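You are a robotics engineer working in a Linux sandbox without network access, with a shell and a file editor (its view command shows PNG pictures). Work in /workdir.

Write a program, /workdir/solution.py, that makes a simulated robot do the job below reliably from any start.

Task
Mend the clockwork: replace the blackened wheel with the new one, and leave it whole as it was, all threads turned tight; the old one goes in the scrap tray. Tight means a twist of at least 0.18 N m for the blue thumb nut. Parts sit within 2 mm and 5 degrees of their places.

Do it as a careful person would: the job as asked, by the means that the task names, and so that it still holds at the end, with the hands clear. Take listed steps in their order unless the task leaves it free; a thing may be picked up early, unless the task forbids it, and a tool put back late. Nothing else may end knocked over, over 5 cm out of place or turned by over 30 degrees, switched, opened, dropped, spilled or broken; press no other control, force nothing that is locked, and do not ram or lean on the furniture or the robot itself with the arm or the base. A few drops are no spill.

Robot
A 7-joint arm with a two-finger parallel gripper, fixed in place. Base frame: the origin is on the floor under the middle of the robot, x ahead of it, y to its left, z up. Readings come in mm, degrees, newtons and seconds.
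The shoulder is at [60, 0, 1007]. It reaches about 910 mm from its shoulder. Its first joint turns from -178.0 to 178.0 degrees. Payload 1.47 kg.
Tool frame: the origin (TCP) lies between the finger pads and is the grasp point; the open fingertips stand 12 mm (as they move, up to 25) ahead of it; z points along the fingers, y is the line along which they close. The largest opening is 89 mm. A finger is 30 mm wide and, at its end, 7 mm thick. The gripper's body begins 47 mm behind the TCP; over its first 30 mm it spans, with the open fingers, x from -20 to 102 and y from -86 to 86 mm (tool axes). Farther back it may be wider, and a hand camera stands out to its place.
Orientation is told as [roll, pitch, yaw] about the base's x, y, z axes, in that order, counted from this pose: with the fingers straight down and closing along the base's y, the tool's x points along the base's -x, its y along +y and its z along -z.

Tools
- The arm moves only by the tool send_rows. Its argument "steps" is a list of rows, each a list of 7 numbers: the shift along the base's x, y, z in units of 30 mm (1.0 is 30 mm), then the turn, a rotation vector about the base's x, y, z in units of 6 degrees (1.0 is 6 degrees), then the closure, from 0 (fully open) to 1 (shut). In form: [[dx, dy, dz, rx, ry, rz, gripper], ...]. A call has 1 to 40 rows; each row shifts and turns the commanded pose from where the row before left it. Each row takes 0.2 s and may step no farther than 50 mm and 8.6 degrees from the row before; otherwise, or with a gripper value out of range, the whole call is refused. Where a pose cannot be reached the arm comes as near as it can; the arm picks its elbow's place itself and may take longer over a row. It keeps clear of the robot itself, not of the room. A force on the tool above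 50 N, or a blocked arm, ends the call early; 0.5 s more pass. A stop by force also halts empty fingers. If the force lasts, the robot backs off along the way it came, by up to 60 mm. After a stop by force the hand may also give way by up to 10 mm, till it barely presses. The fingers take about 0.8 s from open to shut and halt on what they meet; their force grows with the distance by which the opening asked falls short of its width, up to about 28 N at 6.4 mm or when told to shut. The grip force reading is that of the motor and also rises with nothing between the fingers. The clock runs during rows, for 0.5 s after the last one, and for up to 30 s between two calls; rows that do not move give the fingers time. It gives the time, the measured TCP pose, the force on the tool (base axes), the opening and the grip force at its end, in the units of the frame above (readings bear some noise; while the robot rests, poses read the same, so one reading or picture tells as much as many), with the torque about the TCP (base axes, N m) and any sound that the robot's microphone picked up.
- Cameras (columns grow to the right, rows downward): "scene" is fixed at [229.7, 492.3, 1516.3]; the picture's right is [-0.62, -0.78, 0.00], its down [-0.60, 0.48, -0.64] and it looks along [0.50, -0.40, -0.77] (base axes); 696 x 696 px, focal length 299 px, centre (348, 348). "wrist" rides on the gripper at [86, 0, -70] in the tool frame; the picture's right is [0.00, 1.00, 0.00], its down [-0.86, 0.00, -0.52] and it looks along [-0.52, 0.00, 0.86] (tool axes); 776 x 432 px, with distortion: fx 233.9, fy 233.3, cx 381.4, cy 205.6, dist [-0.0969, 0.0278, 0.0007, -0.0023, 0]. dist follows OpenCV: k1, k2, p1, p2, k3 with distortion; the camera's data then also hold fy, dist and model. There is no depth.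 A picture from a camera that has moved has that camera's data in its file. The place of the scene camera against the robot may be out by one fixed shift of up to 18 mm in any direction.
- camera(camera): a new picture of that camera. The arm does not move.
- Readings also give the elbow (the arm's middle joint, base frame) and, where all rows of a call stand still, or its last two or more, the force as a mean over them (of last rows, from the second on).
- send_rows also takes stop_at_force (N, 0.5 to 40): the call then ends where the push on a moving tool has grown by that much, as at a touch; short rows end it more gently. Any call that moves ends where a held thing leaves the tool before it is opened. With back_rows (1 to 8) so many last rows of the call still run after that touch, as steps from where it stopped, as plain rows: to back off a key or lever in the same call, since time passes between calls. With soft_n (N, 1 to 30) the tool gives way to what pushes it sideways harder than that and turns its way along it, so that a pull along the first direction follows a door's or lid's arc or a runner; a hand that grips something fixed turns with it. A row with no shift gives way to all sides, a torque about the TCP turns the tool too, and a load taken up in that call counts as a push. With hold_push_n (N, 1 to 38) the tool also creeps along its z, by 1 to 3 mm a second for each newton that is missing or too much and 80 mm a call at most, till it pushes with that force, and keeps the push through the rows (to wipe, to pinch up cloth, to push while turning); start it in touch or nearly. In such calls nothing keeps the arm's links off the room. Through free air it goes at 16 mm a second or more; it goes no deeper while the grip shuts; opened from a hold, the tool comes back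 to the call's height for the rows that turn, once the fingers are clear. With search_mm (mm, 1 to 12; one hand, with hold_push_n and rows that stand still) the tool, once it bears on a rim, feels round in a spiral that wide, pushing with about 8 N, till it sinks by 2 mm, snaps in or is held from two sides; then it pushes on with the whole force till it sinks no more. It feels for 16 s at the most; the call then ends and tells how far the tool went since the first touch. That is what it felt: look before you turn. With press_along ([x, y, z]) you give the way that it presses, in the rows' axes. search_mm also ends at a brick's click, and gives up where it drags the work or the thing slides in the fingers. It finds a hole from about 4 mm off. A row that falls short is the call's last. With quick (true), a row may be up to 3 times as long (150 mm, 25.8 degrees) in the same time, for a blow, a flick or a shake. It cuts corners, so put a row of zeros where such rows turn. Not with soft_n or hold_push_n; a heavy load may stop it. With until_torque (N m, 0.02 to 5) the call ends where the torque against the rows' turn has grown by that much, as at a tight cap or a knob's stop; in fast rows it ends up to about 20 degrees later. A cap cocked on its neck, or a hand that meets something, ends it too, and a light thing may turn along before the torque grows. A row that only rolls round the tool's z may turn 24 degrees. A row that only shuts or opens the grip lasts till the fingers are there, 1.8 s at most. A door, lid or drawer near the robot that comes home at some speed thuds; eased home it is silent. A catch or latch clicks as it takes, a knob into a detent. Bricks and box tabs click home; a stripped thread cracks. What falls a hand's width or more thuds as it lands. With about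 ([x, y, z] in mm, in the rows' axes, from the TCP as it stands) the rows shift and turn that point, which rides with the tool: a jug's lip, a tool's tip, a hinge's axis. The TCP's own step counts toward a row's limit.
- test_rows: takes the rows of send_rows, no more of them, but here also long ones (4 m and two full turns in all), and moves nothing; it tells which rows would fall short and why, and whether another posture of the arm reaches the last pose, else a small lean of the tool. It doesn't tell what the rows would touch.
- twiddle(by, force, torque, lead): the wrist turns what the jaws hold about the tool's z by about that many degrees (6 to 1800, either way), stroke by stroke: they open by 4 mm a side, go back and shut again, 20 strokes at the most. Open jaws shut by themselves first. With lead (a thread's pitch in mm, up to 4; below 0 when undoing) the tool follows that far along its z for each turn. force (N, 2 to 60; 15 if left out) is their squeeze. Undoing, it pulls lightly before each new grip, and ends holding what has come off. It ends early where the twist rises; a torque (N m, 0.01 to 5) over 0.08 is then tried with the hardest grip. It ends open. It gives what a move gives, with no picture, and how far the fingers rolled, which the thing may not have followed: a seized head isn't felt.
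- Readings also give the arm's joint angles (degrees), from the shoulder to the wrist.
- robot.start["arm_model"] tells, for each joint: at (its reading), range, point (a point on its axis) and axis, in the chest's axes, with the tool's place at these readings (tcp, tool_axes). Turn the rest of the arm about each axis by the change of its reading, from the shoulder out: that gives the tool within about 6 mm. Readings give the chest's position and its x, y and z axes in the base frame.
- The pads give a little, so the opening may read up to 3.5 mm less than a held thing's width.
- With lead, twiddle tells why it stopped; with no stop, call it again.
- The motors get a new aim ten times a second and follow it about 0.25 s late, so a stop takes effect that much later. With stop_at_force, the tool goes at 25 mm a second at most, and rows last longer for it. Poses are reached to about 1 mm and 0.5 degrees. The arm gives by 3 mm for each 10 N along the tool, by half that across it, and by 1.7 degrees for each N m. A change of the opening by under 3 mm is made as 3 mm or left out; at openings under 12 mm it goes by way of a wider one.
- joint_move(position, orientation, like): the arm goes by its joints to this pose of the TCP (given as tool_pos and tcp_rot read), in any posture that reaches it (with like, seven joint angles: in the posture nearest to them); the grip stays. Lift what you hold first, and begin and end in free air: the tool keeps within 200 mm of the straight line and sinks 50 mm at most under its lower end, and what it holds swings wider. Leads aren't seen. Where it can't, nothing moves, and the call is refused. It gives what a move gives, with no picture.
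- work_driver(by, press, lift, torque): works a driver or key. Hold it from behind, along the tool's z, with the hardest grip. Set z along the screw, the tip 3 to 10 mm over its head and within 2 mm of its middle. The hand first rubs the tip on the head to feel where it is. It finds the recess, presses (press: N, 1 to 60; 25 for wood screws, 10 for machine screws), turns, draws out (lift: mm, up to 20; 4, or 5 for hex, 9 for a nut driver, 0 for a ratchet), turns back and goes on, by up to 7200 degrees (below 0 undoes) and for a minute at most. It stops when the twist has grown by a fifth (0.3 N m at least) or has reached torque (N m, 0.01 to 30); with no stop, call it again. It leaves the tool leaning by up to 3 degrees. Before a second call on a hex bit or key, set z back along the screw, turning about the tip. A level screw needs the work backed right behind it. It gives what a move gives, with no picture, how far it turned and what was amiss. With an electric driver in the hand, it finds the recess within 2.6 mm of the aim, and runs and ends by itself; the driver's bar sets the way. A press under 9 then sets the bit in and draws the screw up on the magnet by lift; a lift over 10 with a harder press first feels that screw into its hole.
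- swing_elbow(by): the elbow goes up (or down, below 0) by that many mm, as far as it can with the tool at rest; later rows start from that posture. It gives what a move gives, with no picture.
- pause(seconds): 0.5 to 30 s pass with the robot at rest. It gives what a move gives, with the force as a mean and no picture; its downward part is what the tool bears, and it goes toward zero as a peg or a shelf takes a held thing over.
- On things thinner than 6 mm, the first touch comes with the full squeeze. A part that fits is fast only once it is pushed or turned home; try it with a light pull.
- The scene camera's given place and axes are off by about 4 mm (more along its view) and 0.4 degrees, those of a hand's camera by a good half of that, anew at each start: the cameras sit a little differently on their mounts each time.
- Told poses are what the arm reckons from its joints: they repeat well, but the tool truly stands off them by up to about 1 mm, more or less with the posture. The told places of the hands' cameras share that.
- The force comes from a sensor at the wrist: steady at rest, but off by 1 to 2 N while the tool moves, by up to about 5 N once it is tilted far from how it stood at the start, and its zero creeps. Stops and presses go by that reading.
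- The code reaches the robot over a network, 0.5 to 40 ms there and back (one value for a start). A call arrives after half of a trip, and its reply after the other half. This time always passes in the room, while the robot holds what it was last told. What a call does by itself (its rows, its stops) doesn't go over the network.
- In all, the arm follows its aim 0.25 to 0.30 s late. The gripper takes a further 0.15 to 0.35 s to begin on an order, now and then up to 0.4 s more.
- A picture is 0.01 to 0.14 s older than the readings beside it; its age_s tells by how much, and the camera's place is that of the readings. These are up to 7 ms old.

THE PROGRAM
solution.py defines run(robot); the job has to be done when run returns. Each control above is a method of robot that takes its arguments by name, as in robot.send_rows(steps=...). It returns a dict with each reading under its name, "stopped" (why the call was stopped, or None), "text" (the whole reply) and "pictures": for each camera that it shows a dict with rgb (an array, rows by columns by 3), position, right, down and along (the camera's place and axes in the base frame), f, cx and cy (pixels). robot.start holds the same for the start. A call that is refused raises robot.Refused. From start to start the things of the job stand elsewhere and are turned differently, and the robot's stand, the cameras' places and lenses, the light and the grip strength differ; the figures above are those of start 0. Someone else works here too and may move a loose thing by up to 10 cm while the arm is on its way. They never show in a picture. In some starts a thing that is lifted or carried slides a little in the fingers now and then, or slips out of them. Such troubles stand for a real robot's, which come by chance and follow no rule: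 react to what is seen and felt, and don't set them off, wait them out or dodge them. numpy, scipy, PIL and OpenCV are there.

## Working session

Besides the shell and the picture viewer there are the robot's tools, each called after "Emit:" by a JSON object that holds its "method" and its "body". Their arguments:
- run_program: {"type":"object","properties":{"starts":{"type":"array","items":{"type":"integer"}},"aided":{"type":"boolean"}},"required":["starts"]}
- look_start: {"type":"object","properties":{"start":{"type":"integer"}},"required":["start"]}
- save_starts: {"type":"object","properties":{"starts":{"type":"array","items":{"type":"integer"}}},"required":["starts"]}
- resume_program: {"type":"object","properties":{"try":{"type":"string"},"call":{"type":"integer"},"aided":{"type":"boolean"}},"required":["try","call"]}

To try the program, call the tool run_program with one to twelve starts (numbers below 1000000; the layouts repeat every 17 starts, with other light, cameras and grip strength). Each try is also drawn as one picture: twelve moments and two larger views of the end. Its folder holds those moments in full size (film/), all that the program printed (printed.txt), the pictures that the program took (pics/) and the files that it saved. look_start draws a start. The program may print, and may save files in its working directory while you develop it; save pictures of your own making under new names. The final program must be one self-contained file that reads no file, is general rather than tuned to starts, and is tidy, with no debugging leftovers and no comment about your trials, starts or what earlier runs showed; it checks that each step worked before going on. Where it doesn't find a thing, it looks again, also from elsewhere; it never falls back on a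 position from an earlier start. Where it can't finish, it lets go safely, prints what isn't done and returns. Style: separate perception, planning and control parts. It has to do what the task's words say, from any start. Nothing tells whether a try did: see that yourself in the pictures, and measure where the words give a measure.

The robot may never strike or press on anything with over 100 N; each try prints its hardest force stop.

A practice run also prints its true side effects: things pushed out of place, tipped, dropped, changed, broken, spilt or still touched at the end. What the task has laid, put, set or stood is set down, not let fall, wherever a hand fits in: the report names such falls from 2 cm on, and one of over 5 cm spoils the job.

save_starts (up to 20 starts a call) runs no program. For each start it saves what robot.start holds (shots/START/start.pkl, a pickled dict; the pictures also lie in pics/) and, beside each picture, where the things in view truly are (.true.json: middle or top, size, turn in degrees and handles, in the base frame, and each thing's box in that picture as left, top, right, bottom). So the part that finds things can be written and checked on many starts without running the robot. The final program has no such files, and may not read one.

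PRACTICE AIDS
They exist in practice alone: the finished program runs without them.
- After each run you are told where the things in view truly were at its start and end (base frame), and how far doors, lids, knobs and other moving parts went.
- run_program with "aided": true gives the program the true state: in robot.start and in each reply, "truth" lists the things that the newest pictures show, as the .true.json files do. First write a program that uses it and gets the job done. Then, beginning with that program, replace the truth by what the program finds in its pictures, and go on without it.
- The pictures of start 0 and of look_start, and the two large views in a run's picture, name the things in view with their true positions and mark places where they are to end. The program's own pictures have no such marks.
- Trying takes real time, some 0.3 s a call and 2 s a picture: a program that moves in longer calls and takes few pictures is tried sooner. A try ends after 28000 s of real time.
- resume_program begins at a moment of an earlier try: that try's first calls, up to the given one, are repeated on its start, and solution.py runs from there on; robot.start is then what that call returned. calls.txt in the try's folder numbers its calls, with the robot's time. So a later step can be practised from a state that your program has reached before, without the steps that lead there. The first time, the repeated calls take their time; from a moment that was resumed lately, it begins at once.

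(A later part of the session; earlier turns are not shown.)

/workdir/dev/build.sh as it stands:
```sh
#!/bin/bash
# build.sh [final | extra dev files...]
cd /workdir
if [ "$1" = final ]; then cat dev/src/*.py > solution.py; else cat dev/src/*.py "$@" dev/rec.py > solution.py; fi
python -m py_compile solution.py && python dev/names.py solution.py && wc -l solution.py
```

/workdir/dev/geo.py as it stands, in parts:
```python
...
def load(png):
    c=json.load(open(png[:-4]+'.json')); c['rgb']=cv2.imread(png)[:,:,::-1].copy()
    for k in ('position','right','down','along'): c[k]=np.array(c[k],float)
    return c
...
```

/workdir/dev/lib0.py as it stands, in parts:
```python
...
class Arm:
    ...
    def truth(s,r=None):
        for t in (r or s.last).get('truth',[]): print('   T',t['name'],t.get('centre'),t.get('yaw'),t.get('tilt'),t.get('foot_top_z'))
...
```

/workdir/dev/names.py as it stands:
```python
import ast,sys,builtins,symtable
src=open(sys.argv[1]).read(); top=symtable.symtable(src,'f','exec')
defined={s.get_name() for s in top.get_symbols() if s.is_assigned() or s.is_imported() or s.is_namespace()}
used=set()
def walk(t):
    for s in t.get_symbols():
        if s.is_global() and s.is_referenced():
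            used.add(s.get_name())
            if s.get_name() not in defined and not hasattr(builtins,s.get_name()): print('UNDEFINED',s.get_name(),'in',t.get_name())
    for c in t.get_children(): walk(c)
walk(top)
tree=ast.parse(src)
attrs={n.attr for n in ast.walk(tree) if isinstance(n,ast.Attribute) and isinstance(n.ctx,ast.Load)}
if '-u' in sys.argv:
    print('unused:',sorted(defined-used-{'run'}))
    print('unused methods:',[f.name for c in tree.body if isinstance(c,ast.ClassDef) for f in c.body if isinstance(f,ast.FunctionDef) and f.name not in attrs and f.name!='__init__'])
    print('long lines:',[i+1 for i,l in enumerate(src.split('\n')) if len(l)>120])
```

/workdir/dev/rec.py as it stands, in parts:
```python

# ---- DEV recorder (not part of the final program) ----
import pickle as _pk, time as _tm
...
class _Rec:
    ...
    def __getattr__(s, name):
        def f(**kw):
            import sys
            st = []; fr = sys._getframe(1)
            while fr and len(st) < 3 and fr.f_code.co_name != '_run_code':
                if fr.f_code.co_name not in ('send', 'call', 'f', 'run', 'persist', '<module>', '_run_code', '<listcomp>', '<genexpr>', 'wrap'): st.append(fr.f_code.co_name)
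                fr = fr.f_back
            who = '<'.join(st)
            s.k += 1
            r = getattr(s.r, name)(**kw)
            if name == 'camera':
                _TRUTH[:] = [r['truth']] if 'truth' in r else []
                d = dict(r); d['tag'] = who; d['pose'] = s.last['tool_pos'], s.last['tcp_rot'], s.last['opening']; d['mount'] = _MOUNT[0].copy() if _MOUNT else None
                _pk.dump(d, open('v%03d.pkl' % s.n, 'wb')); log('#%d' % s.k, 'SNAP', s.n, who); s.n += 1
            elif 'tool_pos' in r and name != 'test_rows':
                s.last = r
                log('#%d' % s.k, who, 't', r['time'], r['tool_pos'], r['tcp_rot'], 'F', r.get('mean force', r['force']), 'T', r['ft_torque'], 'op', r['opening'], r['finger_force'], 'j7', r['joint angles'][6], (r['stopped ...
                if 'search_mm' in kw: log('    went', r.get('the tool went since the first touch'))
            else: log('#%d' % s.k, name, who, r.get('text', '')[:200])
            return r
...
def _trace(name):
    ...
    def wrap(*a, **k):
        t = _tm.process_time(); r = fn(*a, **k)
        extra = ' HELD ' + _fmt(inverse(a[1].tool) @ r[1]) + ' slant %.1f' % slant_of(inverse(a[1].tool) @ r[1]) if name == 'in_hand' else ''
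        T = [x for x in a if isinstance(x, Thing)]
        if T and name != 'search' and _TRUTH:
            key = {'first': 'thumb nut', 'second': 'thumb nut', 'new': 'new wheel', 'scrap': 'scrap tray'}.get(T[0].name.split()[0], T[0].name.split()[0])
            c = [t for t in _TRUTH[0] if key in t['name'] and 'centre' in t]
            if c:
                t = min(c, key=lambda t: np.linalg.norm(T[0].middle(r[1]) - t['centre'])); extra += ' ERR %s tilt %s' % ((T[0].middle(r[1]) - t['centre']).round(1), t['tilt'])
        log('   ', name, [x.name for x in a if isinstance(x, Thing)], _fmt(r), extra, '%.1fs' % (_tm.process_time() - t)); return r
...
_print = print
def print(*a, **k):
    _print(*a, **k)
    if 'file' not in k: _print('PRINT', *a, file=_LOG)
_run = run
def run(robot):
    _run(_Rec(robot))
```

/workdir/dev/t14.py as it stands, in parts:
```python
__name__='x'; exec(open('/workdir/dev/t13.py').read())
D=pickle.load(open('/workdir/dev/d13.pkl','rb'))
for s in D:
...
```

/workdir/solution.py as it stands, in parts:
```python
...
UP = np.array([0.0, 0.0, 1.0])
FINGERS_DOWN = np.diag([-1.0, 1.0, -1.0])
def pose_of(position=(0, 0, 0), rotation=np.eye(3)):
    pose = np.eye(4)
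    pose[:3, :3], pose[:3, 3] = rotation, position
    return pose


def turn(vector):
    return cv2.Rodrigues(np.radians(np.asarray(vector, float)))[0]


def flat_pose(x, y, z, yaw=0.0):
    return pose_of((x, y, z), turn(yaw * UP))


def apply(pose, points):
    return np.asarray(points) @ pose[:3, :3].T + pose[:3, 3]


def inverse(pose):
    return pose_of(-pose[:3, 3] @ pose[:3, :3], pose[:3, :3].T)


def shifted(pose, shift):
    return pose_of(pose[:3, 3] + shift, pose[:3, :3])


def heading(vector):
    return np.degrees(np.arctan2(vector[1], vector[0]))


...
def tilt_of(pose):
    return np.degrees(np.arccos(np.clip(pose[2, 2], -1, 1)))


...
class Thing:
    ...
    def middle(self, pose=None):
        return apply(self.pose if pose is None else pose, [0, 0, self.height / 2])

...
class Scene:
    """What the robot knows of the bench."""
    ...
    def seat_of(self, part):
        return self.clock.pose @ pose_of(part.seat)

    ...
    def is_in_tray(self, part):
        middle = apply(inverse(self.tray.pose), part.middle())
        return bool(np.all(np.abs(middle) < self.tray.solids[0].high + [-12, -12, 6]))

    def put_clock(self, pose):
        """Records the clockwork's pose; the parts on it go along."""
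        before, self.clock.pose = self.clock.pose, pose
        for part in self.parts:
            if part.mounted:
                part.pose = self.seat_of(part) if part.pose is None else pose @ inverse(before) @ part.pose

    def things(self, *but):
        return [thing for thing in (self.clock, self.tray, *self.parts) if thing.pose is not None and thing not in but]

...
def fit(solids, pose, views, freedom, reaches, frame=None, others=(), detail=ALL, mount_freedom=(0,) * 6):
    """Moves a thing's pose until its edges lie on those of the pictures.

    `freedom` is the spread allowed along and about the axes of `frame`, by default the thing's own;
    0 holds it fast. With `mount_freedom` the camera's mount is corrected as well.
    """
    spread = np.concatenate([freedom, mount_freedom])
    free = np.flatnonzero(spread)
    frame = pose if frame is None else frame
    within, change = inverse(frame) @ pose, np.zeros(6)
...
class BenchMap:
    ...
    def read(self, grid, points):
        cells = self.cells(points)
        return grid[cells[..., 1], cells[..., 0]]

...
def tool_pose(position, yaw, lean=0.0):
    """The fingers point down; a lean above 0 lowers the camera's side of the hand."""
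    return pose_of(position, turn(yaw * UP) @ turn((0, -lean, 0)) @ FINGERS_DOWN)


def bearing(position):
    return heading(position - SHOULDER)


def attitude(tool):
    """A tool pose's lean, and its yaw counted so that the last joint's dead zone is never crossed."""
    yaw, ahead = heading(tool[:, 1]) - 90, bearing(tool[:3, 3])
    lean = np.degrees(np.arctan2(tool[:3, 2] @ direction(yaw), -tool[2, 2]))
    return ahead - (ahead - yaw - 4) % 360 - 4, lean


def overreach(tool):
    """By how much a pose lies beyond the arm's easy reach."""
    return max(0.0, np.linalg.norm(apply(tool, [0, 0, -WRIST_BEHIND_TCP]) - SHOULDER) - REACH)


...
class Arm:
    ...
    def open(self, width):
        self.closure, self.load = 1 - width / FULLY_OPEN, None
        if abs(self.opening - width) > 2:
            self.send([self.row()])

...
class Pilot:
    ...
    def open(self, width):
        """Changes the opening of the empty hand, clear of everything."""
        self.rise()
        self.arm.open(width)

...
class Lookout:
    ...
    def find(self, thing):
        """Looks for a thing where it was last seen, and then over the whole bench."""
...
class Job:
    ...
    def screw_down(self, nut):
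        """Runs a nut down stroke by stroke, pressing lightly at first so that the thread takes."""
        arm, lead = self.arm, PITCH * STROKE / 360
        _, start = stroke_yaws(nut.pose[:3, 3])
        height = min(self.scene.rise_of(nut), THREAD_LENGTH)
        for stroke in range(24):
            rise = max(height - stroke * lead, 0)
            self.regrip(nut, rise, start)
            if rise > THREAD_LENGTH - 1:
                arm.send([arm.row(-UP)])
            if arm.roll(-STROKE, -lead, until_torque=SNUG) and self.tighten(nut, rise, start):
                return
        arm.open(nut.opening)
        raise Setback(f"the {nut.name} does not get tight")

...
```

Emit:
{"method": "run_program", "body": {"starts": [0,2,3,9], "aided": true}}

```text
start 0: the program crashed; ended at 95 s after 23 calls; force stops 0; side effects: none; picture: runs/013_start0/film.png
truly, at the start (base frame, mm): clockwork plate middle [636.0, 194.0, 817.0], turned -51.0 degrees; new wheel middle [541.0, 354.0, 795.0], turned 154.0 degrees; copper third wheel middle [612.0, 175.0, 821.0], turned -51.0 degrees; silver escape wheel middle [633.0, 150.0, 821.0], turned -51.0 degrees; brass bridge middle [612.0, 175.0, 841.0], turned -51.0 degrees; blue thumb nut middle [567.0, 231.0, 851.0], turned -51.0 degrees; blue thumb nut middle [658.0, 119.0, 851.0], turned -51.0 degrees; blackened wheel middle [592.0, 200.0, 821.0], turned -51.0 degrees; clock scrap top [375.0, 410.0, 784.0], turned -45.0 degrees
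truly, at the end (base frame, mm): clockwork plate middle [636.0, 194.0, 817.0], turned -51.0 degrees; new wheel middle [541.0, 354.0, 795.0], turned 154.0 degrees; copper third wheel middle [612.0, 175.0, 821.0], turned -51.0 degrees; silver escape wheel middle [633.0, 150.0, 821.0], turned -51.0 degrees; brass bridge middle [612.0, 175.0, 841.0], turned -51.0 degrees; blue thumb nut middle [567.0, 231.0, 851.0], turned -51.0 degrees; blue thumb nut middle [658.0, 119.0, 851.0], turned -51.0 degrees; blackened wheel middle [592.0, 200.0, 821.0], turned -51.0 degrees; clock scrap top [375.0, 410.0, 784.0], turned -45.0 degrees; wheel stand middle [435.0, 308.0, 791.0], turned -135.0 degrees; small motor middle [668.0, 371.0, 798.0], turned -45.0 degrees; double-a battery middle [763.0, 311.0, 787.0], turned -45.0 degrees; capacitor middle [647.0, 435.0, 795.0], turned -45.0 degrees; double-a battery middle [799.0, 276.0, 787.0], turned -45.0 degrees; relay middle [597.0, 470.0, 790.0], turned -30.0 degrees; scrap tray middle [375.0, 410.0, 791.0], turned -45.0 degrees
truly, parts that move: parts meter test key slides from 0 (shut) to 3 (open) mm: -0 at the start, -0 to -0 on the way, -0 at the end; battery tester test key slides from 0 (shut) to 3 (open) mm: -0 at the start, -0 to -0 on the way, -0 at the end
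Traceback (most recent call last):
  File "solution.py", line 1668, in run
    _run(_Rec(robot))
    ~~~~^^^^^^^^^^^^^
  File "solution.py", line 1599, in run
    job.persist(*steps[0][1:])
    ~~~~~~~~~~~^^^^^^^^^^^^^^^
  File "solution.py", line 1660, in _pers
    log('STEP', action.__name__, getattr(part, 'name', '')); return _persist(self, action, part)
                                                                    ~~~~~~~~^^^^^^^^^^^^^^^^^^^^
  File "solution.py", line 1367, in persist
    return action(part) if part else action()
           ~~~~~~^^^^^^
  File "solution.py", line 1458, in park
    self.fetch(part)
    ~~~~~~~~~~^^^^^^
  File "solution.py", line 1416, in fetch
    self.grip_on_pin(part)
    ~~~~~~~~~~~~~~~~^^^^^^
  File "solution.py", line 1405, in grip_on_pin
    if not self.lookout.check(part):
           ~~~~~~~~~~~~~~~~~~^^^^^^
  File "solution.py", line 1314, in check
    score, pose = on_its_pin(self.scene, thing, [view])
                  ~~~~~~~~~~^^^^^^^^^^^^^^^^^^^^^^^^^^^
  File "solution.py", line 1654, in wrap
    log('   ', name, [x.name for x in a if isinstance(x, Thing)], _fmt(r), extra, '%.1fs' % (_tm.process_time() - t)); return r
                                                                                             ~~~~~~~~~~~~~~~~~~~^~~
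TypeError: unsupported operand type(s) for -: 'float' and 'dict'

start 2: the program crashed; ended at 87 s after 23 calls; force stops 0; side effects: none; picture: runs/013_start2/film.png
truly, at the start (base frame, mm): clockwork plate middle [757.0, 102.0, 817.0], turned -26.0 degrees; new wheel middle [573.0, 186.0, 805.0], turned 180.0 degrees; copper third wheel middle [743.0, 75.0, 821.0], turned -26.0 degrees; silver escape wheel middle [772.0, 61.0, 821.0], turned -26.0 degrees; brass bridge middle [743.0, 75.0, 841.0], turned -26.0 degrees; blue thumb nut middle [679.0, 107.0, 851.0], turned -26.0 degrees; blue thumb nut middle [808.0, 43.0, 851.0], turned -26.0 degrees; blackened wheel middle [715.0, 89.0, 821.0], turned -26.0 degrees; clock scrap top [516.0, 340.0, 784.0], turned -45.0 degrees; wheel stand middle [570.0, 213.0, 791.0], turned -143.0 degrees; scrap tray middle [516.0, 340.0, 791.0], turned -45.0 degrees; sponge middle [350.0, 492.0, 796.0], turned -25.0 degrees; flux remover pad middle [505.0, 506.0, 795.0], turned -45.0 degrees; relay middle [739.0, 400.0, 790.0], turned -30.0 degrees
truly, at the end (base frame, mm): clockwork plate middle [757.0, 102.0, 817.0], turned -26.0 degrees; new wheel middle [573.0, 186.0, 805.0], turned 180.0 degrees; copper third wheel middle [743.0, 75.0, 821.0], turned -26.0 degrees; silver escape wheel middle [772.0, 61.0, 821.0], turned -26.0 degrees; brass bridge middle [743.0, 75.0, 841.0], turned -26.0 degrees; blue thumb nut middle [679.0, 107.0, 851.0], turned -26.0 degrees; blue thumb nut middle [808.0, 43.0, 851.0], turned -26.0 degrees; blackened wheel middle [715.0, 89.0, 821.0], turned -26.0 degrees; clock scrap top [516.0, 340.0, 784.0], turned -45.0 degrees; wheel stand middle [570.0,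 213.0, 791.0], turned -143.0 degrees; double-a battery middle [905.0, 240.0, 787.0], turned -45.0 degrees; small motor middle [810.0, 301.0, 798.0], turned -45.0 degrees; double-a battery middle [940.0, 205.0, 787.0], turned -45.0 degrees; double-a battery middle [976.0, 170.0, 787.0], turned -45.0 degrees; capacitor middle [788.0, 364.0, 795.0], turned -45.0 degrees; relay middle [739.0, 400.0, 790.0], turned -30.0 degrees
Traceback (most recent call last):
  File "solution.py", line 1668, in run
    _run(_Rec(robot))
    ~~~~^^^^^^^^^^^^^
  File "solution.py", line 1599, in run
    job.persist(*steps[0][1:])
    ~~~~~~~~~~~^^^^^^^^^^^^^^^
  File "solution.py", line 1660, in _pers
    log('STEP', action.__name__, getattr(part, 'name', '')); return _persist(self, action, part)
                                                                    ~~~~~~~~^^^^^^^^^^^^^^^^^^^^
  File "solution.py", line 1367, in persist
    return action(part) if part else action()
                                     ~~~~~~^^
  File "solution.py", line 1379, in make_room
    self.slide_clock(goal)
    ~~~~~~~~~~~~~~~~^^^^^^
  File "solution.py", line 1389, in slide_clock
    self.grip_on_pin(scene.bridge)
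    ~~~~~~~~~~~~~~~~^^^^^^^^^^^^^^
  File "solution.py", line 1405, in grip_on_pin
    if not self.lookout.check(part):
           ~~~~~~~~~~~~~~~~~~^^^^^^
  File "solution.py", line 1314, in check
    score, pose = on_its_pin(self.scene, thing, [view])
                  ~~~~~~~~~~^^^^^^^^^^^^^^^^^^^^^^^^^^^
  File "solution.py", line 1654, in wrap
    log('   ', name, [x.name for x in a if isinstance(x, Thing)], _fmt(r), extra, '%.1fs' % (_tm.process_time() - t)); return r
                                                                                             ~~~~~~~~~~~~~~~~~~~^~~
TypeError: unsupported operand type(s) for -: 'float' and 'dict'

start 3: the program crashed; ended at 86 s after 23 calls; force stops 0; side effects: none; picture: runs/013_start3/film.png
truly, at the start (base frame, mm): clockwork plate middle [602.0, 26.0, 817.0], turned -13.0 degrees; new wheel middle [523.0, 254.0, 795.0], turned -180.0 degrees; copper third wheel middle [595.0, -4.0, 821.0], turned -13.0 degrees; silver escape wheel middle [626.0, -11.0, 821.0], turned -13.0 degrees; brass bridge middle [595.0, -4.0, 841.0], turned -13.0 degrees; blue thumb nut middle [525.0, 13.0, 851.0], turned -13.0 degrees; blue thumb nut middle [665.0, -20.0, 851.0], turned -13.0 degrees; blackened wheel middle [564.0, 4.0, 821.0], turned -13.0 degrees; clock scrap top [339.0, 304.0, 784.0], turned -45.0 degrees; wheel stand middle [399.0, 202.0, 791.0], turned -135.0 degrees; scrap tray middle [339.0, 304.0, 791.0], turned -45.0 degrees; small motor middle [633.0, 265.0, 798.0], turned -45.0 degrees; capacitor middle [612.0, 329.0, 795.0], turned -45.0 degrees; relay middle [562.0, 364.0, 790.0], turned -30.0 degrees; double-a battery middle [728.0, 205.0, 787.0], turned -45.0 degrees
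truly, at the end (base frame, mm): clockwork plate middle [602.0, 26.0, 817.0], turned -13.0 degrees; new wheel middle [523.0, 254.0, 795.0], turned -180.0 degrees; copper third wheel middle [595.0, -4.0, 821.0], turned -13.0 degrees; silver escape wheel middle [626.0, -11.0, 821.0], turned -13.0 degrees; brass bridge middle [595.0, -4.0, 841.0], turned -13.0 degrees; blue thumb nut middle [525.0, 13.0, 851.0], turned -13.0 degrees; blue thumb nut middle [665.0, -20.0, 851.0], turned -13.0 degrees; blackened wheel middle [564.0, 4.0, 821.0], turned -13.0 degrees; clock scrap top [339.0, 304.0, 784.0], turned -45.0 degrees; double-a battery middle [763.0, 170.0, 787.0], turned -45.0 degrees; double-a battery middle [799.0, 134.0, 787.0], turned -45.0 degrees; double-a battery middle [728.0, 205.0, 787.0], turned -45.0 degrees; small motor middle [633.0, 265.0, 798.0], turned -45.0 degrees; wheel stand middle [399.0, 202.0, 791.0], turned -135.0 degrees; phone middle [912.0, 21.0, 784.0], turned 51.0 degrees; clockwork leaflet middle [858.0, -217.0, 913.0], turned -48.0 degrees
truly, parts that move: battery tester test key slides from 0 (shut) to 3 (open) mm: -0 at the start, -0 to -0 on the way, -0 at the end; parts meter test key slides from 0 (shut) to 3 (open) mm: -0 at the start, -0 to -0 on the way, -0 at the end
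Traceback (most recent call last):
  File "solution.py", line 1668, in run
    _run(_Rec(robot))
    ~~~~^^^^^^^^^^^^^
  File "solution.py", line 1599, in run
    job.persist(*steps[0][1:])
    ~~~~~~~~~~~^^^^^^^^^^^^^^^
  File "solution.py", line 1660, in _pers
    log('STEP', action.__name__, getattr(part, 'name', '')); return _persist(self, action, part)
                                                                    ~~~~~~~~^^^^^^^^^^^^^^^^^^^^
  File "solution.py", line 1367, in persist
    return action(part) if part else action()
                                     ~~~~~~^^
  File "solution.py", line 1379, in make_room
    self.slide_clock(goal)
    ~~~~~~~~~~~~~~~~^^^^^^
  File "solution.py", line 1389, in slide_clock
    self.grip_on_pin(scene.bridge)
    ~~~~~~~~~~~~~~~~^^^^^^^^^^^^^^
  File "solution.py", line 1405, in grip_on_pin
    if not self.lookout.check(part):
           ~~~~~~~~~~~~~~~~~~^^^^^^
  File "solution.py", line 1314, in check
    score, pose = on_its_pin(self.scene, thing, [view])
                  ~~~~~~~~~~^^^^^^^^^^^^^^^^^^^^^^^^^^^
  File "solution.py", line 1654, in wrap
    log('   ', name, [x.name for x in a if isinstance(x, Thing)], _fmt(r), extra, '%.1fs' % (_tm.process_time() - t)); return r
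                                                                                             ~~~~~~~~~~~~~~~~~~~^~~
TypeError: unsupported operand type(s) for -: 'float' and 'dict'

start 9: the program crashed; ended at 95 s after 23 calls; force stops 0; side effects: none; picture: runs/013_start9/film.png
truly, at the start (base frame, mm): clockwork plate middle [705.0, -21.0, 817.0], turned -2.0 degrees; new wheel middle [516.0, 47.0, 796.0], turned -124.0 degrees; copper third wheel middle [704.0, -51.0, 821.0], turned -2.0 degrees; silver escape wheel middle [736.0, -52.0, 821.0], turned -2.0 degrees; brass bridge middle [704.0, -51.0, 841.0], turned -2.0 degrees; blue thumb nut middle [632.0, -48.0, 851.0], turned -2.0 degrees; blue thumb nut middle [776.0, -53.0, 851.0], turned -2.0 degrees; blackened wheel middle [672.0, -49.0, 821.0], turned -2.0 degrees; clock scrap top [442.0, 173.0, 784.0], turned -37.0 degrees; flux remover pad middle [435.0, 364.0, 795.0], turned -45.0 degrees; sponge middle [279.0, 350.0, 796.0], turned -25.0 degrees; scrap tray middle [442.0, 173.0, 791.0], turned -37.0 degrees; solder reel middle [392.0, 477.0, 794.0], turned -45.0 degrees; faulty circuit board middle [552.0, 438.0, 790.0], turned -45.0 degrees; silicone mat middle [552.0, 438.0, 782.0], turned -45.0 degrees; suspect relay middle [654.0, 329.0, 790.0], turned -55.0 degrees
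truly, at the end (base frame, mm): clockwork plate middle [705.0, -21.0, 817.0], turned -2.0 degrees; new wheel middle [516.0, 47.0, 796.0], turned -124.0 degrees; copper third wheel middle [704.0, -51.0, 821.0], turned -2.0 degrees; silver escape wheel middle [736.0, -52.0, 821.0], turned -2.0 degrees; brass bridge middle [704.0, -51.0, 841.0], turned -2.0 degrees; blue thumb nut middle [632.0, -48.0, 851.0], turned -2.0 degrees; blue thumb nut middle [776.0, -53.0, 851.0], turned -2.0 degrees; blackened wheel middle [672.0, -49.0, 821.0], turned -2.0 degrees; clock scrap top [442.0, 173.0, 784.0], turned -37.0 degrees; double-a battery middle [834.0, 99.0, 787.0], turned -45.0 degrees; double-a battery middle [870.0, 63.0, 787.0], turned -45.0 degrees; small motor middle [739.0, 159.0, 798.0], turned -45.0 degrees; double-a battery middle [905.0, 28.0, 787.0], turned -45.0 degrees; wheel stand middle [506.0, 96.0, 791.0], turned -135.0 degrees; capacitor middle [718.0, 223.0, 795.0], turned -45.0 degrees; battery tester test key middle [843.0, 228.0, 808.0], slid to -0.0 (shut 0.0, open 3.0)
truly, parts that move: battery tester test key slides from 0 (shut) to 3 (open) mm: -0 at the start, -0 to -0 on the way, -0 at the end
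Traceback (most recent call last):
  File "solution.py", line 1668, in run
    _run(_Rec(robot))
    ~~~~^^^^^^^^^^^^^
  File "solution.py", line 1599, in run
    job.persist(*steps[0][1:])
    ~~~~~~~~~~~^^^^^^^^^^^^^^^
  File "solution.py", line 1660, in _pers
    log('STEP', action.__name__, getattr(part, 'name', '')); return _persist(self, action, part)
                                                                    ~~~~~~~~^^^^^^^^^^^^^^^^^^^^
  File "solution.py", line 1367, in persist
    return action(part) if part else action()
                                     ~~~~~~^^
  File "solution.py", line 1379, in make_room
    self.slide_clock(goal)
    ~~~~~~~~~~~~~~~~^^^^^^
  File "solution.py", line 1389, in slide_clock
    self.grip_on_pin(scene.bridge)
    ~~~~~~~~~~~~~~~~^^^^^^^^^^^^^^
  File "solution.py", line 1405, in grip_on_pin
    if not self.lookout.check(part):
           ~~~~~~~~~~~~~~~~~~^^^^^^
  File "solution.py", line 1314, in check
    score, pose = on_its_pin(self.scene, thing, [view])
                  ~~~~~~~~~~^^^^^^^^^^^^^^^^^^^^^^^^^^^
  File "solution.py", line 1654, in wrap
    log('   ', name, [x.name for x in a if isinstance(x, Thing)], _fmt(r), extra, '%.1fs' % (_tm.process_time() - t)); return r
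                                                                                             ~~~~~~~~~~~~~~~~~~~^~~
TypeError: unsupported operand type(s) for -: 'float' and 'dict'
```

```bash
cd /workdir; python - <<'EOF'
def sub(f,a,b):
    s=open(f).read(); assert a in s,(f,a); open(f,'w').write(s.replace(a,b))
sub('dev/rec.py',"t = _tm.process_time(); r","t0 = _tm.process_time(); r")
sub('dev/rec.py',"_tm.process_time() - t)","_tm.process_time() - t0)")
sub('dev/rec.py',"    _run(_Rec(robot))","""    try: _run(_Rec(robot))
    except Exception as e:
        import traceback; traceback.print_exc(file=_LOG); _print('CRASH', repr(e))""")
EOF
cat > dev/mock.py <<'EOF'
"""Offline logic test: perfect arm, toy physics, perception stubbed by truth. usage: mock.py layout seed [trouble]"""
import sys,os,pickle,glob,copy
os.makedirs('/tmp/mock',exist_ok=True); os.chdir('/tmp/mock')
src=open('/workdir/solution.py').read(); cut=src.find('# ---- DEV recorder')
exec(compile(src[:cut] if cut>0 else src,'solution.py','exec'))
L=int(sys.argv[1]); rng=np.random.default_rng(int(sys.argv[2])); TROUBLE=float(sys.argv[3]) if len(sys.argv)>3 else 0
D=pickle.load(open('/workdir/dev/d13.pkl','rb'))[L]; PK=[pickle.load(open(f'/workdir/runs/011_start{L}/v00{i}.pkl','rb')) for i in range(3)]
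W=Scene(); W.put_clock(D[0]); W.tray.pose=flat_pose(*D[1][:2,3],780,heading(D[1][:,0])); W.new.pose=D[2].copy(); W.new.pose[2,3]=780
for n in W.nuts: n.thread=-0.02
twin=lambda t:[x for x in (W.clock,W.tray,*W.parts) if x.name==t.name][0]
def search(thing,views,centre,radius,levels=(0,),count=6,upright_only=False):
    w=twin(thing); return [(0.6,w.pose.copy())] if np.abs(w.pose[:2,3]-centre[:2]).max()<radius else []
def calibrate(p,v): return 0.7,W.clock.pose.copy()
def track_clock(s,v): return (0.7,W.clock.pose.copy()) if np.linalg.norm(s.clock.pose[:2,3]-W.clock.pose[:2,3])<6 else (0.1,s.clock.pose)
def on_its_pin(s,p,v): return (0.6,twin(p).pose.copy()) if twin(p).mounted else (0.1,s.seat_of(p))
def confirm(s,t,v): return (0.6,twin(t).pose.copy()) if np.linalg.norm(twin(t).middle()-t.middle())<5 else (0.1,t.pose)
def in_hand(p,v): return 0.6,twin(p).pose.copy()
def has_its_colour(*a): return True
def floor(p):
    seat=W.seat_of(p)
    if np.linalg.norm(p.pose[:2,3]-seat[:2,3])<2: return seat[2,3]+(6.5 if p in W.nuts else 0),True
    return 780+4*(np.linalg.norm(p.pose[:2,3]-W.tray.pose[:2,3])<30),False
class Robot:
    class Refused(Exception): pass
    def __init__(s): s.T=tool_pose([430,50,1100],0); s.op=88.7; s.p=None; s.t=0; s.tz=0; s.k=0; s.start=s.reply()
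    def reply(s,st=None):
        return dict(time=round(s.t,1),tool_pos=s.T[:3,3].round(2).tolist(),tcp_rot=Rotation.from_matrix(s.T[:3,:3]@FINGERS_DOWN).as_euler('xyz',degrees=True).round(2).tolist(),opening=s.op,ft_torque=[0,0,s.tz],stopped=st,force=[0,0,0],finger_force=0,text='',**{'joint angles':[0]*7})
    def camera(s,camera):
        s.k+=1; return dict(pictures=PK[min(s.k-1,2)]['pictures'],truth=[dict(name=x.name,centre=x.middle().tolist(),tilt=0) for x in W.things()])
    def pause(s,seconds): return s.reply()
    def test_rows(s,steps): return dict(text='ok')
    def joint_move(s,position,orientation,like): s.T=pose_of(position,Rotation.from_euler('xyz',orientation,degrees=True).as_matrix()@FINGERS_DOWN); return s.reply()
    def scatter(s,p):
        tilt,z=p.rests[rng.integers(len(p.rests))]; xy=np.array([520,200])+rng.uniform(-40,40,2)
        p.pose=pose_of((*xy,780+z),turn(rng.uniform(0,360)*UP)@turn((0,tilt,0))); p.mounted=False
    def send_rows(s,steps,**o):
        assert 1<=len(steps)<=40; s.t+=0.5; s.tz=0
        for r in steps:
            d,w=np.array(r[:3])*30,np.array(r[3:6])*6; s.t+=0.2
            assert np.linalg.norm(d)<=50 and 0<=r[6]<=1 and (np.linalg.norm(w)<=8.6 or (abs(w[2])<=24.001 and np.hypot(*w[:2])<1e-6 and tilt_of(s.T)>177)),r
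            if r[6]==1 and s.p is None and s.op>0:
                tips=apply(s.T,[0,0,22]); near=[p for p in W.parts if np.linalg.norm(apply(p.pose,[0,0,p.neck+3])-tips)<14]
                s.p=near[0] if near else None; s.op=s.p.width if near else 0
            elif r[6]<1:
                if s.p and not s.p.mounted:
                    z,on=floor(s.p); assert s.p.pose[2,3]-z<3,'dropped'; s.p.pose[2,3]=z; s.p.mounted=on
                    if on and s.p in W.nuts: s.p.thread=6.5
                s.p=None; s.op=(1-r[6])*88.7
            T=pose_of(s.T[:3,3]+d,turn(w)@s.T[:3,:3]); p=s.p
            assert overreach(T)<10,('reach',T[:3,3]); assert 2<bearing(T[:3,3])-attitude(T)[0]<350
            if p and p.mounted and p in W.nuts:
                if abs(w[2])>0.5:
                    p.thread=min(p.thread+w[2]/360,6.5); s.tz=max(0,-p.thread*360*0.015)
                    if p.thread<-0.08: p.thread=-0.08
                    p.pose=shifted(W.seat_of(p),p.thread*UP); s.T=T
                    if s.tz>o.get('until_torque',9): return s.reply('torque')
                    continue
                if d[2]>1.5 and p.thread<6.3: s.T=shifted(s.T,UP); return s.reply('force')
                if d[2]>1.5: p.mounted=False
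                else: s.T=T; continue
            if p is W.bridge and p.mounted and all(n.mounted for n in W.nuts): W.put_clock(T@inverse(s.T)@W.clock.pose)
            elif p:
                p.mounted=False; p.pose=T@inverse(s.T)@p.pose; z,on=floor(p)
                if p.pose[2,3]<z-0.01 and d[2]<0:
                    s.T=shifted(T,(z-p.pose[2,3])*UP); p.pose[2,3]=z; return s.reply('force')
                if p.pose[2,3]>800 and rng.random()<TROUBLE:
                    s.T=T; s.p=None; s.op=0; s.scatter(p); return s.reply('the held thing left the tool')
            elif rng.random()<TROUBLE/4:
                q=[x for x in W.parts if not x.mounted and x is not W.old]
                if q: s.scatter(q[rng.integers(len(q))])
            s.T=T
        return s.reply()
if cut>0: exec(compile(src[cut:],'rec','exec'))
R=Robot(); run(R)
print('END t',round(R.t),[(p.name[:6],p.mounted) for p in W.parts if p.mounted==(p is W.old)],W.is_in_tray(W.old),[round(n.thread*360) for n in W.nuts],(W.clock.pose-D[0])[:2,3].round(1))
EOF
dev/build.sh; time python dev/mock.py 2 0; tail -12 /tmp/mock/log.txt | cut -c1-200
```

```text
1670 solution.py
The first thumb nut took a twist of 0.31 N m.
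The second thumb nut took a twist of 0.31 N m.
The clockwork is mended, and the blackened wheel lies in the scrap tray.
END t 663 [] True [-21, -21] [-0.  0.]
#533 SNAP 50 look<check_clock<slide_clock
    track_clock [] (0.70, [740.6  75.1 780. ] y-26.1 t0.0)  0.0s
STEP scrap blackened wheel
#534 move<travel<visit t 659.8 [502.64, 356.02, 905.0] [-0.0, -0.0, -53.21] F [0, 0, 0] T [0, 0, 0] op 28.000000000000004 0 j7 0  
#535 SNAP 51 look<check<make_sure_of
    confirm ['scrap tray'] (0.60, [514.6 340.  780. ] y134.8 t0.0)  ERR [0. 0. 0.] tilt 0 0.0s
#536 SNAP 52 look<check<make_sure_of
    confirm ['blackened wheel'] (0.60, [514.6 340.  784. ] y-30.2 t0.0)  ERR [0. 0. 0.] tilt 0 0.0s
PRINT The clockwork is mended, and the blackened wheel lies in the scrap tray.
#537 open<withdraw t 660.5 [502.64, 356.02, 905.0] [-0.0, -0.0, -53.21] F [0, 0, 0] T [0, 0, 0] op 39.99999999999999 0 j7 0  
#538 move<travel<withdraw t 663.4 [480.78, 338.44, 1070.0] [-0.0, 15.0, -141.19] F [0, 0, 0] T [0, 0, 0] op 39.99999999999999 0 j7 0  
PRINT END t 663 [] True [-21, -21] [-0.  0.]
real	0m5.731s
user	0m5.749s
sys	0m0.171s
```

```bash
cd /workdir; for a in "1 1 0.01" "3 2 0.01" "9 3 0.01" "13 4 0.01" "16 5 0.02" "5 6 0.02"; do echo "== $a"; python dev/mock.py $a 2>&1 | grep -v "took a twist" | cut -c1-150 | sort | uniq -c | sort -rn | head -12; grep -A30 Traceback /tmp/mock/log.txt | grep -v "^ *[~^]" | tail -8; done
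```

```text
== 1 1 0.01
      5 Setback: the fingers missed the bridge.
      1 Stopped: too many setbacks. Not done: take off the bridge; take off the silver wheel; take off the copper wheel; put the blackened wheel in the scrap 
      1 Setback: the bridge slipped out of the fingers.
      1 END t 328 [('blacke', True), ('new wh', False), ('bridge', False), ('first ', False), ('second', False)] False [2297, 2297] [0. 0.]
== 3 2 0.01
      5 Setback: the bridge slipped out of the fingers.
      2 Setback: the silver wheel slipped out of the fingers.
      1 The clockwork is mended, and the blackened wheel lies in the scrap tray.
      1 Setback: the second thumb nut slipped out of the fingers.
      1 Setback: the second thumb nut is not where it was.
      1 Setback: the new wheel slipped out of the fingers.
      1 Setback: the first thumb nut is not where it was.
      1 Setback: the bridge is not where it was.
      1 END t 982 [] True [-21, -21] [ 0. -0.]
== 9 3 0.01
      5 Setback: the second thumb nut lies where the hand cannot take it.
      3 Setback: the copper wheel slipped out of the fingers.
      2 Setback: the bridge slipped out of the fingers.
      1 Stopped: too many setbacks. Not done: fit the second thumb nut; leave the clockwork in its place; see that the blackened wheel lies in the scrap tray.
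      1 Setback: the silver wheel slipped out of the fingers.
      1 Setback: the second thumb nut is not where it was.
      1 Setback: the new wheel is not where it was.
      1 END t 806 [('second', False)] True [-21, 2297] [-32.  16.]
== 13 4 0.01
      5 Setback: the new wheel slipped out of the fingers.
      1 Stopped: too many setbacks. Not done: fit the new wheel; fit the copper wheel; fit the silver wheel; fit the bridge; fit the first thumb nut; fit the 
      1 Setback: the new wheel is not where it was.
      1 END t 500 [('new wh', False), ('copper', False), ('silver', False), ('bridge', False), ('first ', False), ('second', False)] True [2297, 2297] [-40.  
== 16 5 0.02
      5 Setback: the bridge slipped out of the fingers.
      4 Setback: the copper wheel slipped out of the fingers.
      2 Setback: the fingers missed the copper wheel.
      1 The clockwork is mended, and the blackened wheel lies in the scrap tray.
      1 Setback: the new wheel is not where it was.
      1 Setback: the first thumb nut slipped out of the fingers.
      1 Setback: the bridge is not where it was.
      1 Setback: the blackened wheel slipped out of the fingers.
      1 END t 1046 [] True [-21, -21] [ 0. -0.]
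== 5 6 0.02
      4 Setback: the new wheel slipped out of the fingers.
      3 Setback: the silver wheel slipped out of the fingers.
      3 Setback: the bridge slipped out of the fingers.
      2 Setback: the copper wheel slipped out of the fingers.
      1 Stopped: too many setbacks. Not done: fit the new wheel; fit the copper wheel; fit the silver wheel; fit the bridge; fit the first thumb nut; fit the 
      1 Setback: the new wheel is not where it was.
      1 Setback: the new wheel has turned in the fingers.
      1 END t 751 [('new wh', False), ('copper', False), ('silver', False), ('bridge', False), ('first ', False), ('second', False)] True [2297, 2297] [-32.  
```

Emit:
{"method": "run_program", "body": {"starts": [0,2,3,9], "aided": true}}

```text
start 0: the program ran to its end; ended at 749 s after 434 calls; force stops 0; side effects: clock third is still touched; picture: runs/014_start0/film.png
truly, at the start (base frame, mm): clockwork plate middle [636.0, 194.0, 817.0], turned -51.0 degrees; new wheel middle [541.0, 354.0, 795.0], turned 154.0 degrees; copper third wheel middle [612.0, 175.0, 821.0], turned -51.0 degrees; silver escape wheel middle [633.0, 150.0, 821.0], turned -51.0 degrees; brass bridge middle [612.0, 175.0, 841.0], turned -51.0 degrees; blue thumb nut middle [567.0, 231.0, 851.0], turned -51.0 degrees; blue thumb nut middle [658.0, 119.0, 851.0], turned -51.0 degrees; blackened wheel middle [592.0, 200.0, 821.0], turned -51.0 degrees; clock scrap top [375.0, 410.0, 784.0], turned -45.0 degrees
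truly, at the end (base frame, mm): clockwork plate middle [635.0, 193.0, 817.0], turned -51.0 degrees; new wheel middle [592.0, 200.0, 821.0], turned 133.0 degrees; copper third wheel middle [521.0, 169.0, 795.0], turned -45.0 degrees; silver escape wheel middle [478.0, 229.0, 795.0], turned -45.0 degrees; brass bridge middle [693.0, 276.0, 784.0], turned -50.0 degrees; blue thumb nut middle [517.0, 277.0, 786.0], turned -104.0 degrees; blue thumb nut middle [492.0, 422.0, 786.0], turned -66.0 degrees; blackened wheel middle [375.0, 411.0, 799.0], turned -14.0 degrees; clock scrap top [375.0, 410.0, 784.0], turned -45.0 degrees; wheel stand middle [435.0, 308.0, 791.0], turned -135.0 degrees; small motor middle [668.0, 371.0, 798.0], turned -45.0 degrees; scrap tray middle [375.0, 410.0, 791.0], turned -45.0 degrees; double-a battery middle [763.0, 311.0, 787.0], turned -45.0 degrees; capacitor middle [647.0, 435.0, 795.0], turned -45.0 degrees; double-a battery middle [799.0, 276.0, 787.0], turned -45.0 degrees; relay middle [597.0, 470.0, 790.0], turned -30.0 degrees
truly, parts that move: parts meter test key slides from 0 (shut) to 3 (open) mm: -0 at the start, -0 to -0 on the way, -0 at the end; battery tester test key slides from 0 (shut) to 3 (open) mm: -0 at the start, -0 to -0 on the way, -0 at the end; repair bench left top drawer slides from 0 (shut) to 384 (open) mm: 0 at the start, 0 to 0 on the way, 0 at the end
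Setback: the copper wheel does not go on.
Setback: the copper wheel does not go on.
Setback: the copper wheel does not go on.
Setback: the copper wheel does not go on.
Setback: the copper wheel does not go on.
Setback: the copper wheel has turned in the fingers.
Stopped: too many setbacks. Not done: fit the copper wheel; fit the silver wheel; fit the bridge; fit the first thumb nut; fit the second thumb nut; leave the clockwork in its place; see that the blackened wheel lies in the scrap tray.
Setback: the spot for the copper wheel is not clear.
Setback: the spot for the copper wheel is not clear.
Setback: the spot for the copper wheel is not clear.
Setback: the spot for the copper wheel is not clear.
Setback: the spot for the copper wheel is not clear.
Setback: the spot for the copper wheel is not clear.

start 2: the program ran to its end; ended at 765 s after 455 calls; force stops 0; side effects: none; picture: runs/014_start2/film.png
truly, at the start (base frame, mm): clockwork plate middle [757.0, 102.0, 817.0], turned -26.0 degrees; new wheel middle [573.0, 186.0, 805.0], turned 180.0 degrees; copper third wheel middle [743.0, 75.0, 821.0], turned -26.0 degrees; silver escape wheel middle [772.0, 61.0, 821.0], turned -26.0 degrees; brass bridge middle [743.0, 75.0, 841.0], turned -26.0 degrees; blue thumb nut middle [679.0, 107.0, 851.0], turned -26.0 degrees; blue thumb nut middle [808.0, 43.0, 851.0], turned -26.0 degrees; blackened wheel middle [715.0, 89.0, 821.0], turned -26.0 degrees; clock scrap top [516.0, 340.0, 784.0], turned -45.0 degrees; wheel stand middle [570.0, 213.0, 791.0], turned -143.0 degrees; scrap tray middle [516.0, 340.0, 791.0], turned -45.0 degrees; sponge middle [350.0, 492.0, 796.0], turned -25.0 degrees; flux remover pad middle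 [505.0, 506.0, 795.0], turned -45.0 degrees; relay middle [739.0, 400.0, 790.0], turned -30.0 degrees
truly, at the end (base frame, mm): clockwork plate middle [697.0, 107.0, 817.0], turned -28.0 degrees; new wheel middle [655.0, 95.0, 821.0], turned -161.0 degrees; copper third wheel middle [576.0, 404.0, 795.0], turned 165.0 degrees; silver escape wheel middle [598.0, 282.0, 795.0], turned -44.0 degrees; brass bridge middle [707.0, 227.0, 784.0], turned -30.0 degrees; blue thumb nut middle [668.0, 315.0, 786.0], turned 63.0 degrees; blue thumb nut middle [628.0, 372.0, 786.0], turned -37.0 degrees; blackened wheel middle [518.0, 339.0, 799.0], turned -29.0 degrees; clock scrap top [516.0, 340.0, 784.0], turned -45.0 degrees; wheel stand middle [570.0, 213.0, 791.0], turned -143.0 degrees; scrap tray middle [516.0, 340.0, 791.0], turned -45.0 degrees; flux remover pad middle [505.0, 506.0, 795.0], turned -45.0 degrees; relay middle [739.0, 400.0, 790.0], turned -30.0 degrees; capacitor middle [788.0, 364.0, 795.0], turned -45.0 degrees; small motor middle [810.0, 301.0, 798.0], turned -45.0 degrees; suspect relay middle [725.0, 470.0, 790.0], turned -55.0 degrees
truly, parts that move: parts meter test key slides from 0 (shut) to 3 (open) mm: -0 at the start, -0 to -0 on the way, -0 at the end; repair bench left top drawer slides from 0 (shut) to 384 (open) mm: 0 at the start, 0 to 0 on the way, 0 at the end
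Setback: the copper wheel does not go on.
Setback: the copper wheel does not go on.
Setback: the copper wheel does not go on.
Setback: the copper wheel does not go on.
Setback: the copper wheel does not go on.
Setback: the copper wheel does not go on.
Stopped: too many setbacks. Not done: fit the copper wheel; fit the silver wheel; fit the bridge; fit the first thumb nut; fit the second thumb nut; leave the clockwork in its place; see that the blackened wheel lies in the scrap tray.
Setback: the spot for the copper wheel is not clear.
Setback: the spot for the copper wheel is not clear.

start 3: the program ran to its end; ended at 744 s after 445 calls; force stops 0; side effects: clock third is still touched; picture: runs/014_start3/film.png
truly, at the start (base frame, mm): clockwork plate middle [602.0, 26.0, 817.0], turned -13.0 degrees; new wheel middle [523.0, 254.0, 795.0], turned -180.0 degrees; copper third wheel middle [595.0, -4.0, 821.0], turned -13.0 degrees; silver escape wheel middle [626.0, -11.0, 821.0], turned -13.0 degrees; brass bridge middle [595.0, -4.0, 841.0], turned -13.0 degrees; blue thumb nut middle [525.0, 13.0, 851.0], turned -13.0 degrees; blue thumb nut middle [665.0, -20.0, 851.0], turned -13.0 degrees; blackened wheel middle [564.0, 4.0, 821.0], turned -13.0 degrees; clock scrap top [339.0, 304.0, 784.0], turned -45.0 degrees; wheel stand middle [399.0, 202.0, 791.0], turned -135.0 degrees; scrap tray middle [339.0, 304.0, 791.0], turned -45.0 degrees; small motor middle [633.0, 265.0, 798.0], turned -45.0 degrees; capacitor middle [612.0, 329.0, 795.0], turned -45.0 degrees; relay middle [562.0, 364.0, 790.0], turned -30.0 degrees; double-a battery middle [728.0, 205.0, 787.0], turned -45.0 degrees
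truly, at the end (base frame, mm): clockwork plate middle [575.0, 39.0, 817.0], turned -15.0 degrees; new wheel middle [537.0, 18.0, 821.0], turned -150.0 degrees; copper third wheel middle [688.0, -42.0, 795.0], turned -59.0 degrees; silver escape wheel middle [614.0, 163.0, 795.0], turned -61.0 degrees; brass bridge middle [701.0, 133.0, 784.0], turned -50.0 degrees; blue thumb nut middle [549.0, 173.0, 786.0], turned -45.0 degrees; blue thumb nut middle [484.0, 172.0, 786.0], turned 101.0 degrees; blackened wheel middle [341.0, 304.0, 799.0], turned -30.0 degrees; clock scrap top [340.0, 304.0, 784.0], turned -45.0 degrees; double-a battery middle [799.0, 134.0, 787.0], turned -45.0 degrees; double-a battery middle [763.0, 170.0, 787.0], turned -45.0 degrees; phone middle [912.0, 21.0, 784.0], turned 51.0 degrees; double-a battery middle [728.0, 205.0, 787.0], turned -45.0 degrees; clockwork leaflet middle [858.0, -217.0, 913.0], turned -48.0 degrees; small motor middle [633.0, 265.0, 798.0], turned -45.0 degrees; uv box start key middle [1022.0, 43.0, 791.0], slid to -0.0 (shut 0.0, open 3.0)
truly, parts that move: battery tester test key slides from 0 (shut) to 3 (open) mm: -0 at the start, -0 to -0 on the way, -0 at the end; parts meter test key slides from 0 (shut) to 3 (open) mm: -0 at the start, -0 to -0 on the way, -0 at the end; battery charger power switch slides from 0 (shut) to 12 (open) mm: 0 at the start, 0 to 0 on the way, 0 at the end; uv box start key slides from 0 (shut) to 3 (open) mm: -0 at the start, -0 to -0 on the way, -0 at the end
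Setback: the clockwork did not slide all the way.
Setback: the copper wheel does not go on.
Setback: the spot for the copper wheel is not clear.
Setback: the copper wheel has turned in the fingers.
Setback: the spot for the copper wheel is not clear.
Setback: the spot for the copper wheel is not clear.
Setback: the spot for the copper wheel is not clear.
Stopped: too many setbacks. Not done: fit the copper wheel; fit the silver wheel; fit the bridge; fit the first thumb nut; fit the second thumb nut; leave the clockwork in its place; see that the blackened wheel lies in the scrap tray.
Setback: the spot for the copper wheel is not clear.
Setback: the spot for the copper wheel is not clear.
Setback: the spot for the copper wheel is not clear.
Setback: the spot for the copper wheel is not clear.
Setback: the spot for the copper wheel is not clear.
Setback: the spot for the copper wheel is not clear.

start 9: the program ran to its end; ended at 936 s after 531 calls; force stops 0; side effects: none; picture: runs/014_start9/film.png
truly, at the start (base frame, mm): clockwork plate middle [705.0, -21.0, 817.0], turned -2.0 degrees; new wheel middle [516.0, 47.0, 796.0], turned -124.0 degrees; copper third wheel middle [704.0, -51.0, 821.0], turned -2.0 degrees; silver escape wheel middle [736.0, -52.0, 821.0], turned -2.0 degrees; brass bridge middle [704.0, -51.0, 841.0], turned -2.0 degrees; blue thumb nut middle [632.0, -48.0, 851.0], turned -2.0 degrees; blue thumb nut middle [776.0, -53.0, 851.0], turned -2.0 degrees; blackened wheel middle [672.0, -49.0, 821.0], turned -2.0 degrees; clock scrap top [442.0, 173.0, 784.0], turned -37.0 degrees; flux remover pad middle [435.0, 364.0, 795.0], turned -45.0 degrees; sponge middle [279.0, 350.0, 796.0], turned -25.0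 degrees; scrap tray middle [442.0, 173.0, 791.0], turned -37.0 degrees; solder reel middle [392.0, 477.0, 794.0], turned -45.0 degrees; faulty circuit board middle [552.0, 438.0, 790.0], turned -45.0 degrees; silicone mat middle [552.0, 438.0, 782.0], turned -45.0 degrees; suspect relay middle [654.0, 329.0, 790.0], turned -55.0 degrees
truly, at the end (base frame, mm): clockwork plate middle [677.0, -24.0, 817.0], turned -4.0 degrees; new wheel middle [643.0, -52.0, 821.0], turned -63.0 degrees; copper third wheel middle [676.0, -133.0, 795.0], turned -90.0 degrees; silver escape wheel middle [613.0, 172.0, 795.0], turned -45.0 degrees; brass bridge middle [676.0, 93.0, 784.0], turned 170.0 degrees; blue thumb nut middle [733.0, -148.0, 786.0], turned -43.0 degrees; blue thumb nut middle [677.0, 156.0, 786.0], turned 101.0 degrees; blackened wheel middle [443.0, 173.0, 799.0], turned -41.0 degrees; clock scrap top [442.0, 173.0, 784.0], turned -37.0 degrees; wheel stand middle [506.0, 96.0, 791.0], turned -135.0 degrees; small motor middle [739.0, 159.0, 798.0], turned -45.0 degrees; scrap tray middle [442.0, 173.0, 791.0], turned -37.0 degrees; double-a battery middle [834.0, 99.0, 787.0], turned -45.0 degrees; double-a battery middle [870.0, 63.0, 787.0], turned -45.0 degrees; double-a battery middle [905.0, 28.0, 787.0], turned -45.0 degrees
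truly, parts that move: battery tester test key slides from 0 (shut) to 3 (open) mm: -0 at the start, -0 to -0 on the way, -0 at the end; parts meter test key slides from 0 (shut) to 3 (open) mm: -0 at the start, -0 to -0 on the way, -0 at the end; battery charger power switch slides from 0 (shut) to 12 (open) mm: 0 at the start, 0 to 0 on the way, 0 at the end; repair bench left top drawer slides from 0 (shut) to 384 (open) mm: 0 at the start, 0 to 0 on the way, 0 at the end
Setback: the silver wheel is not in its place.
Setback: the silver wheel is not in its place.
Setback: the silver wheel is not in its place.
Setback: the copper wheel slipped out of the fingers.
Setback: the spot for the copper wheel is not clear.
Setback: the copper wheel does not go on.
Setback: the copper wheel has turned in the fingers.
Setback: the copper wheel does not go on.
Setback: the copper wheel has turned in the fingers.
Setback: the copper wheel does not go on.
Setback: the copper wheel does not go on.
Stopped: too many setbacks. Not done: fit the copper wheel; fit the silver wheel; fit the bridge; fit the first thumb nut; fit the second thumb nut; leave the clockwork in its place; see that the blackened wheel lies in the scrap tray.
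Setback: the spot for the copper wheel is not clear.
```

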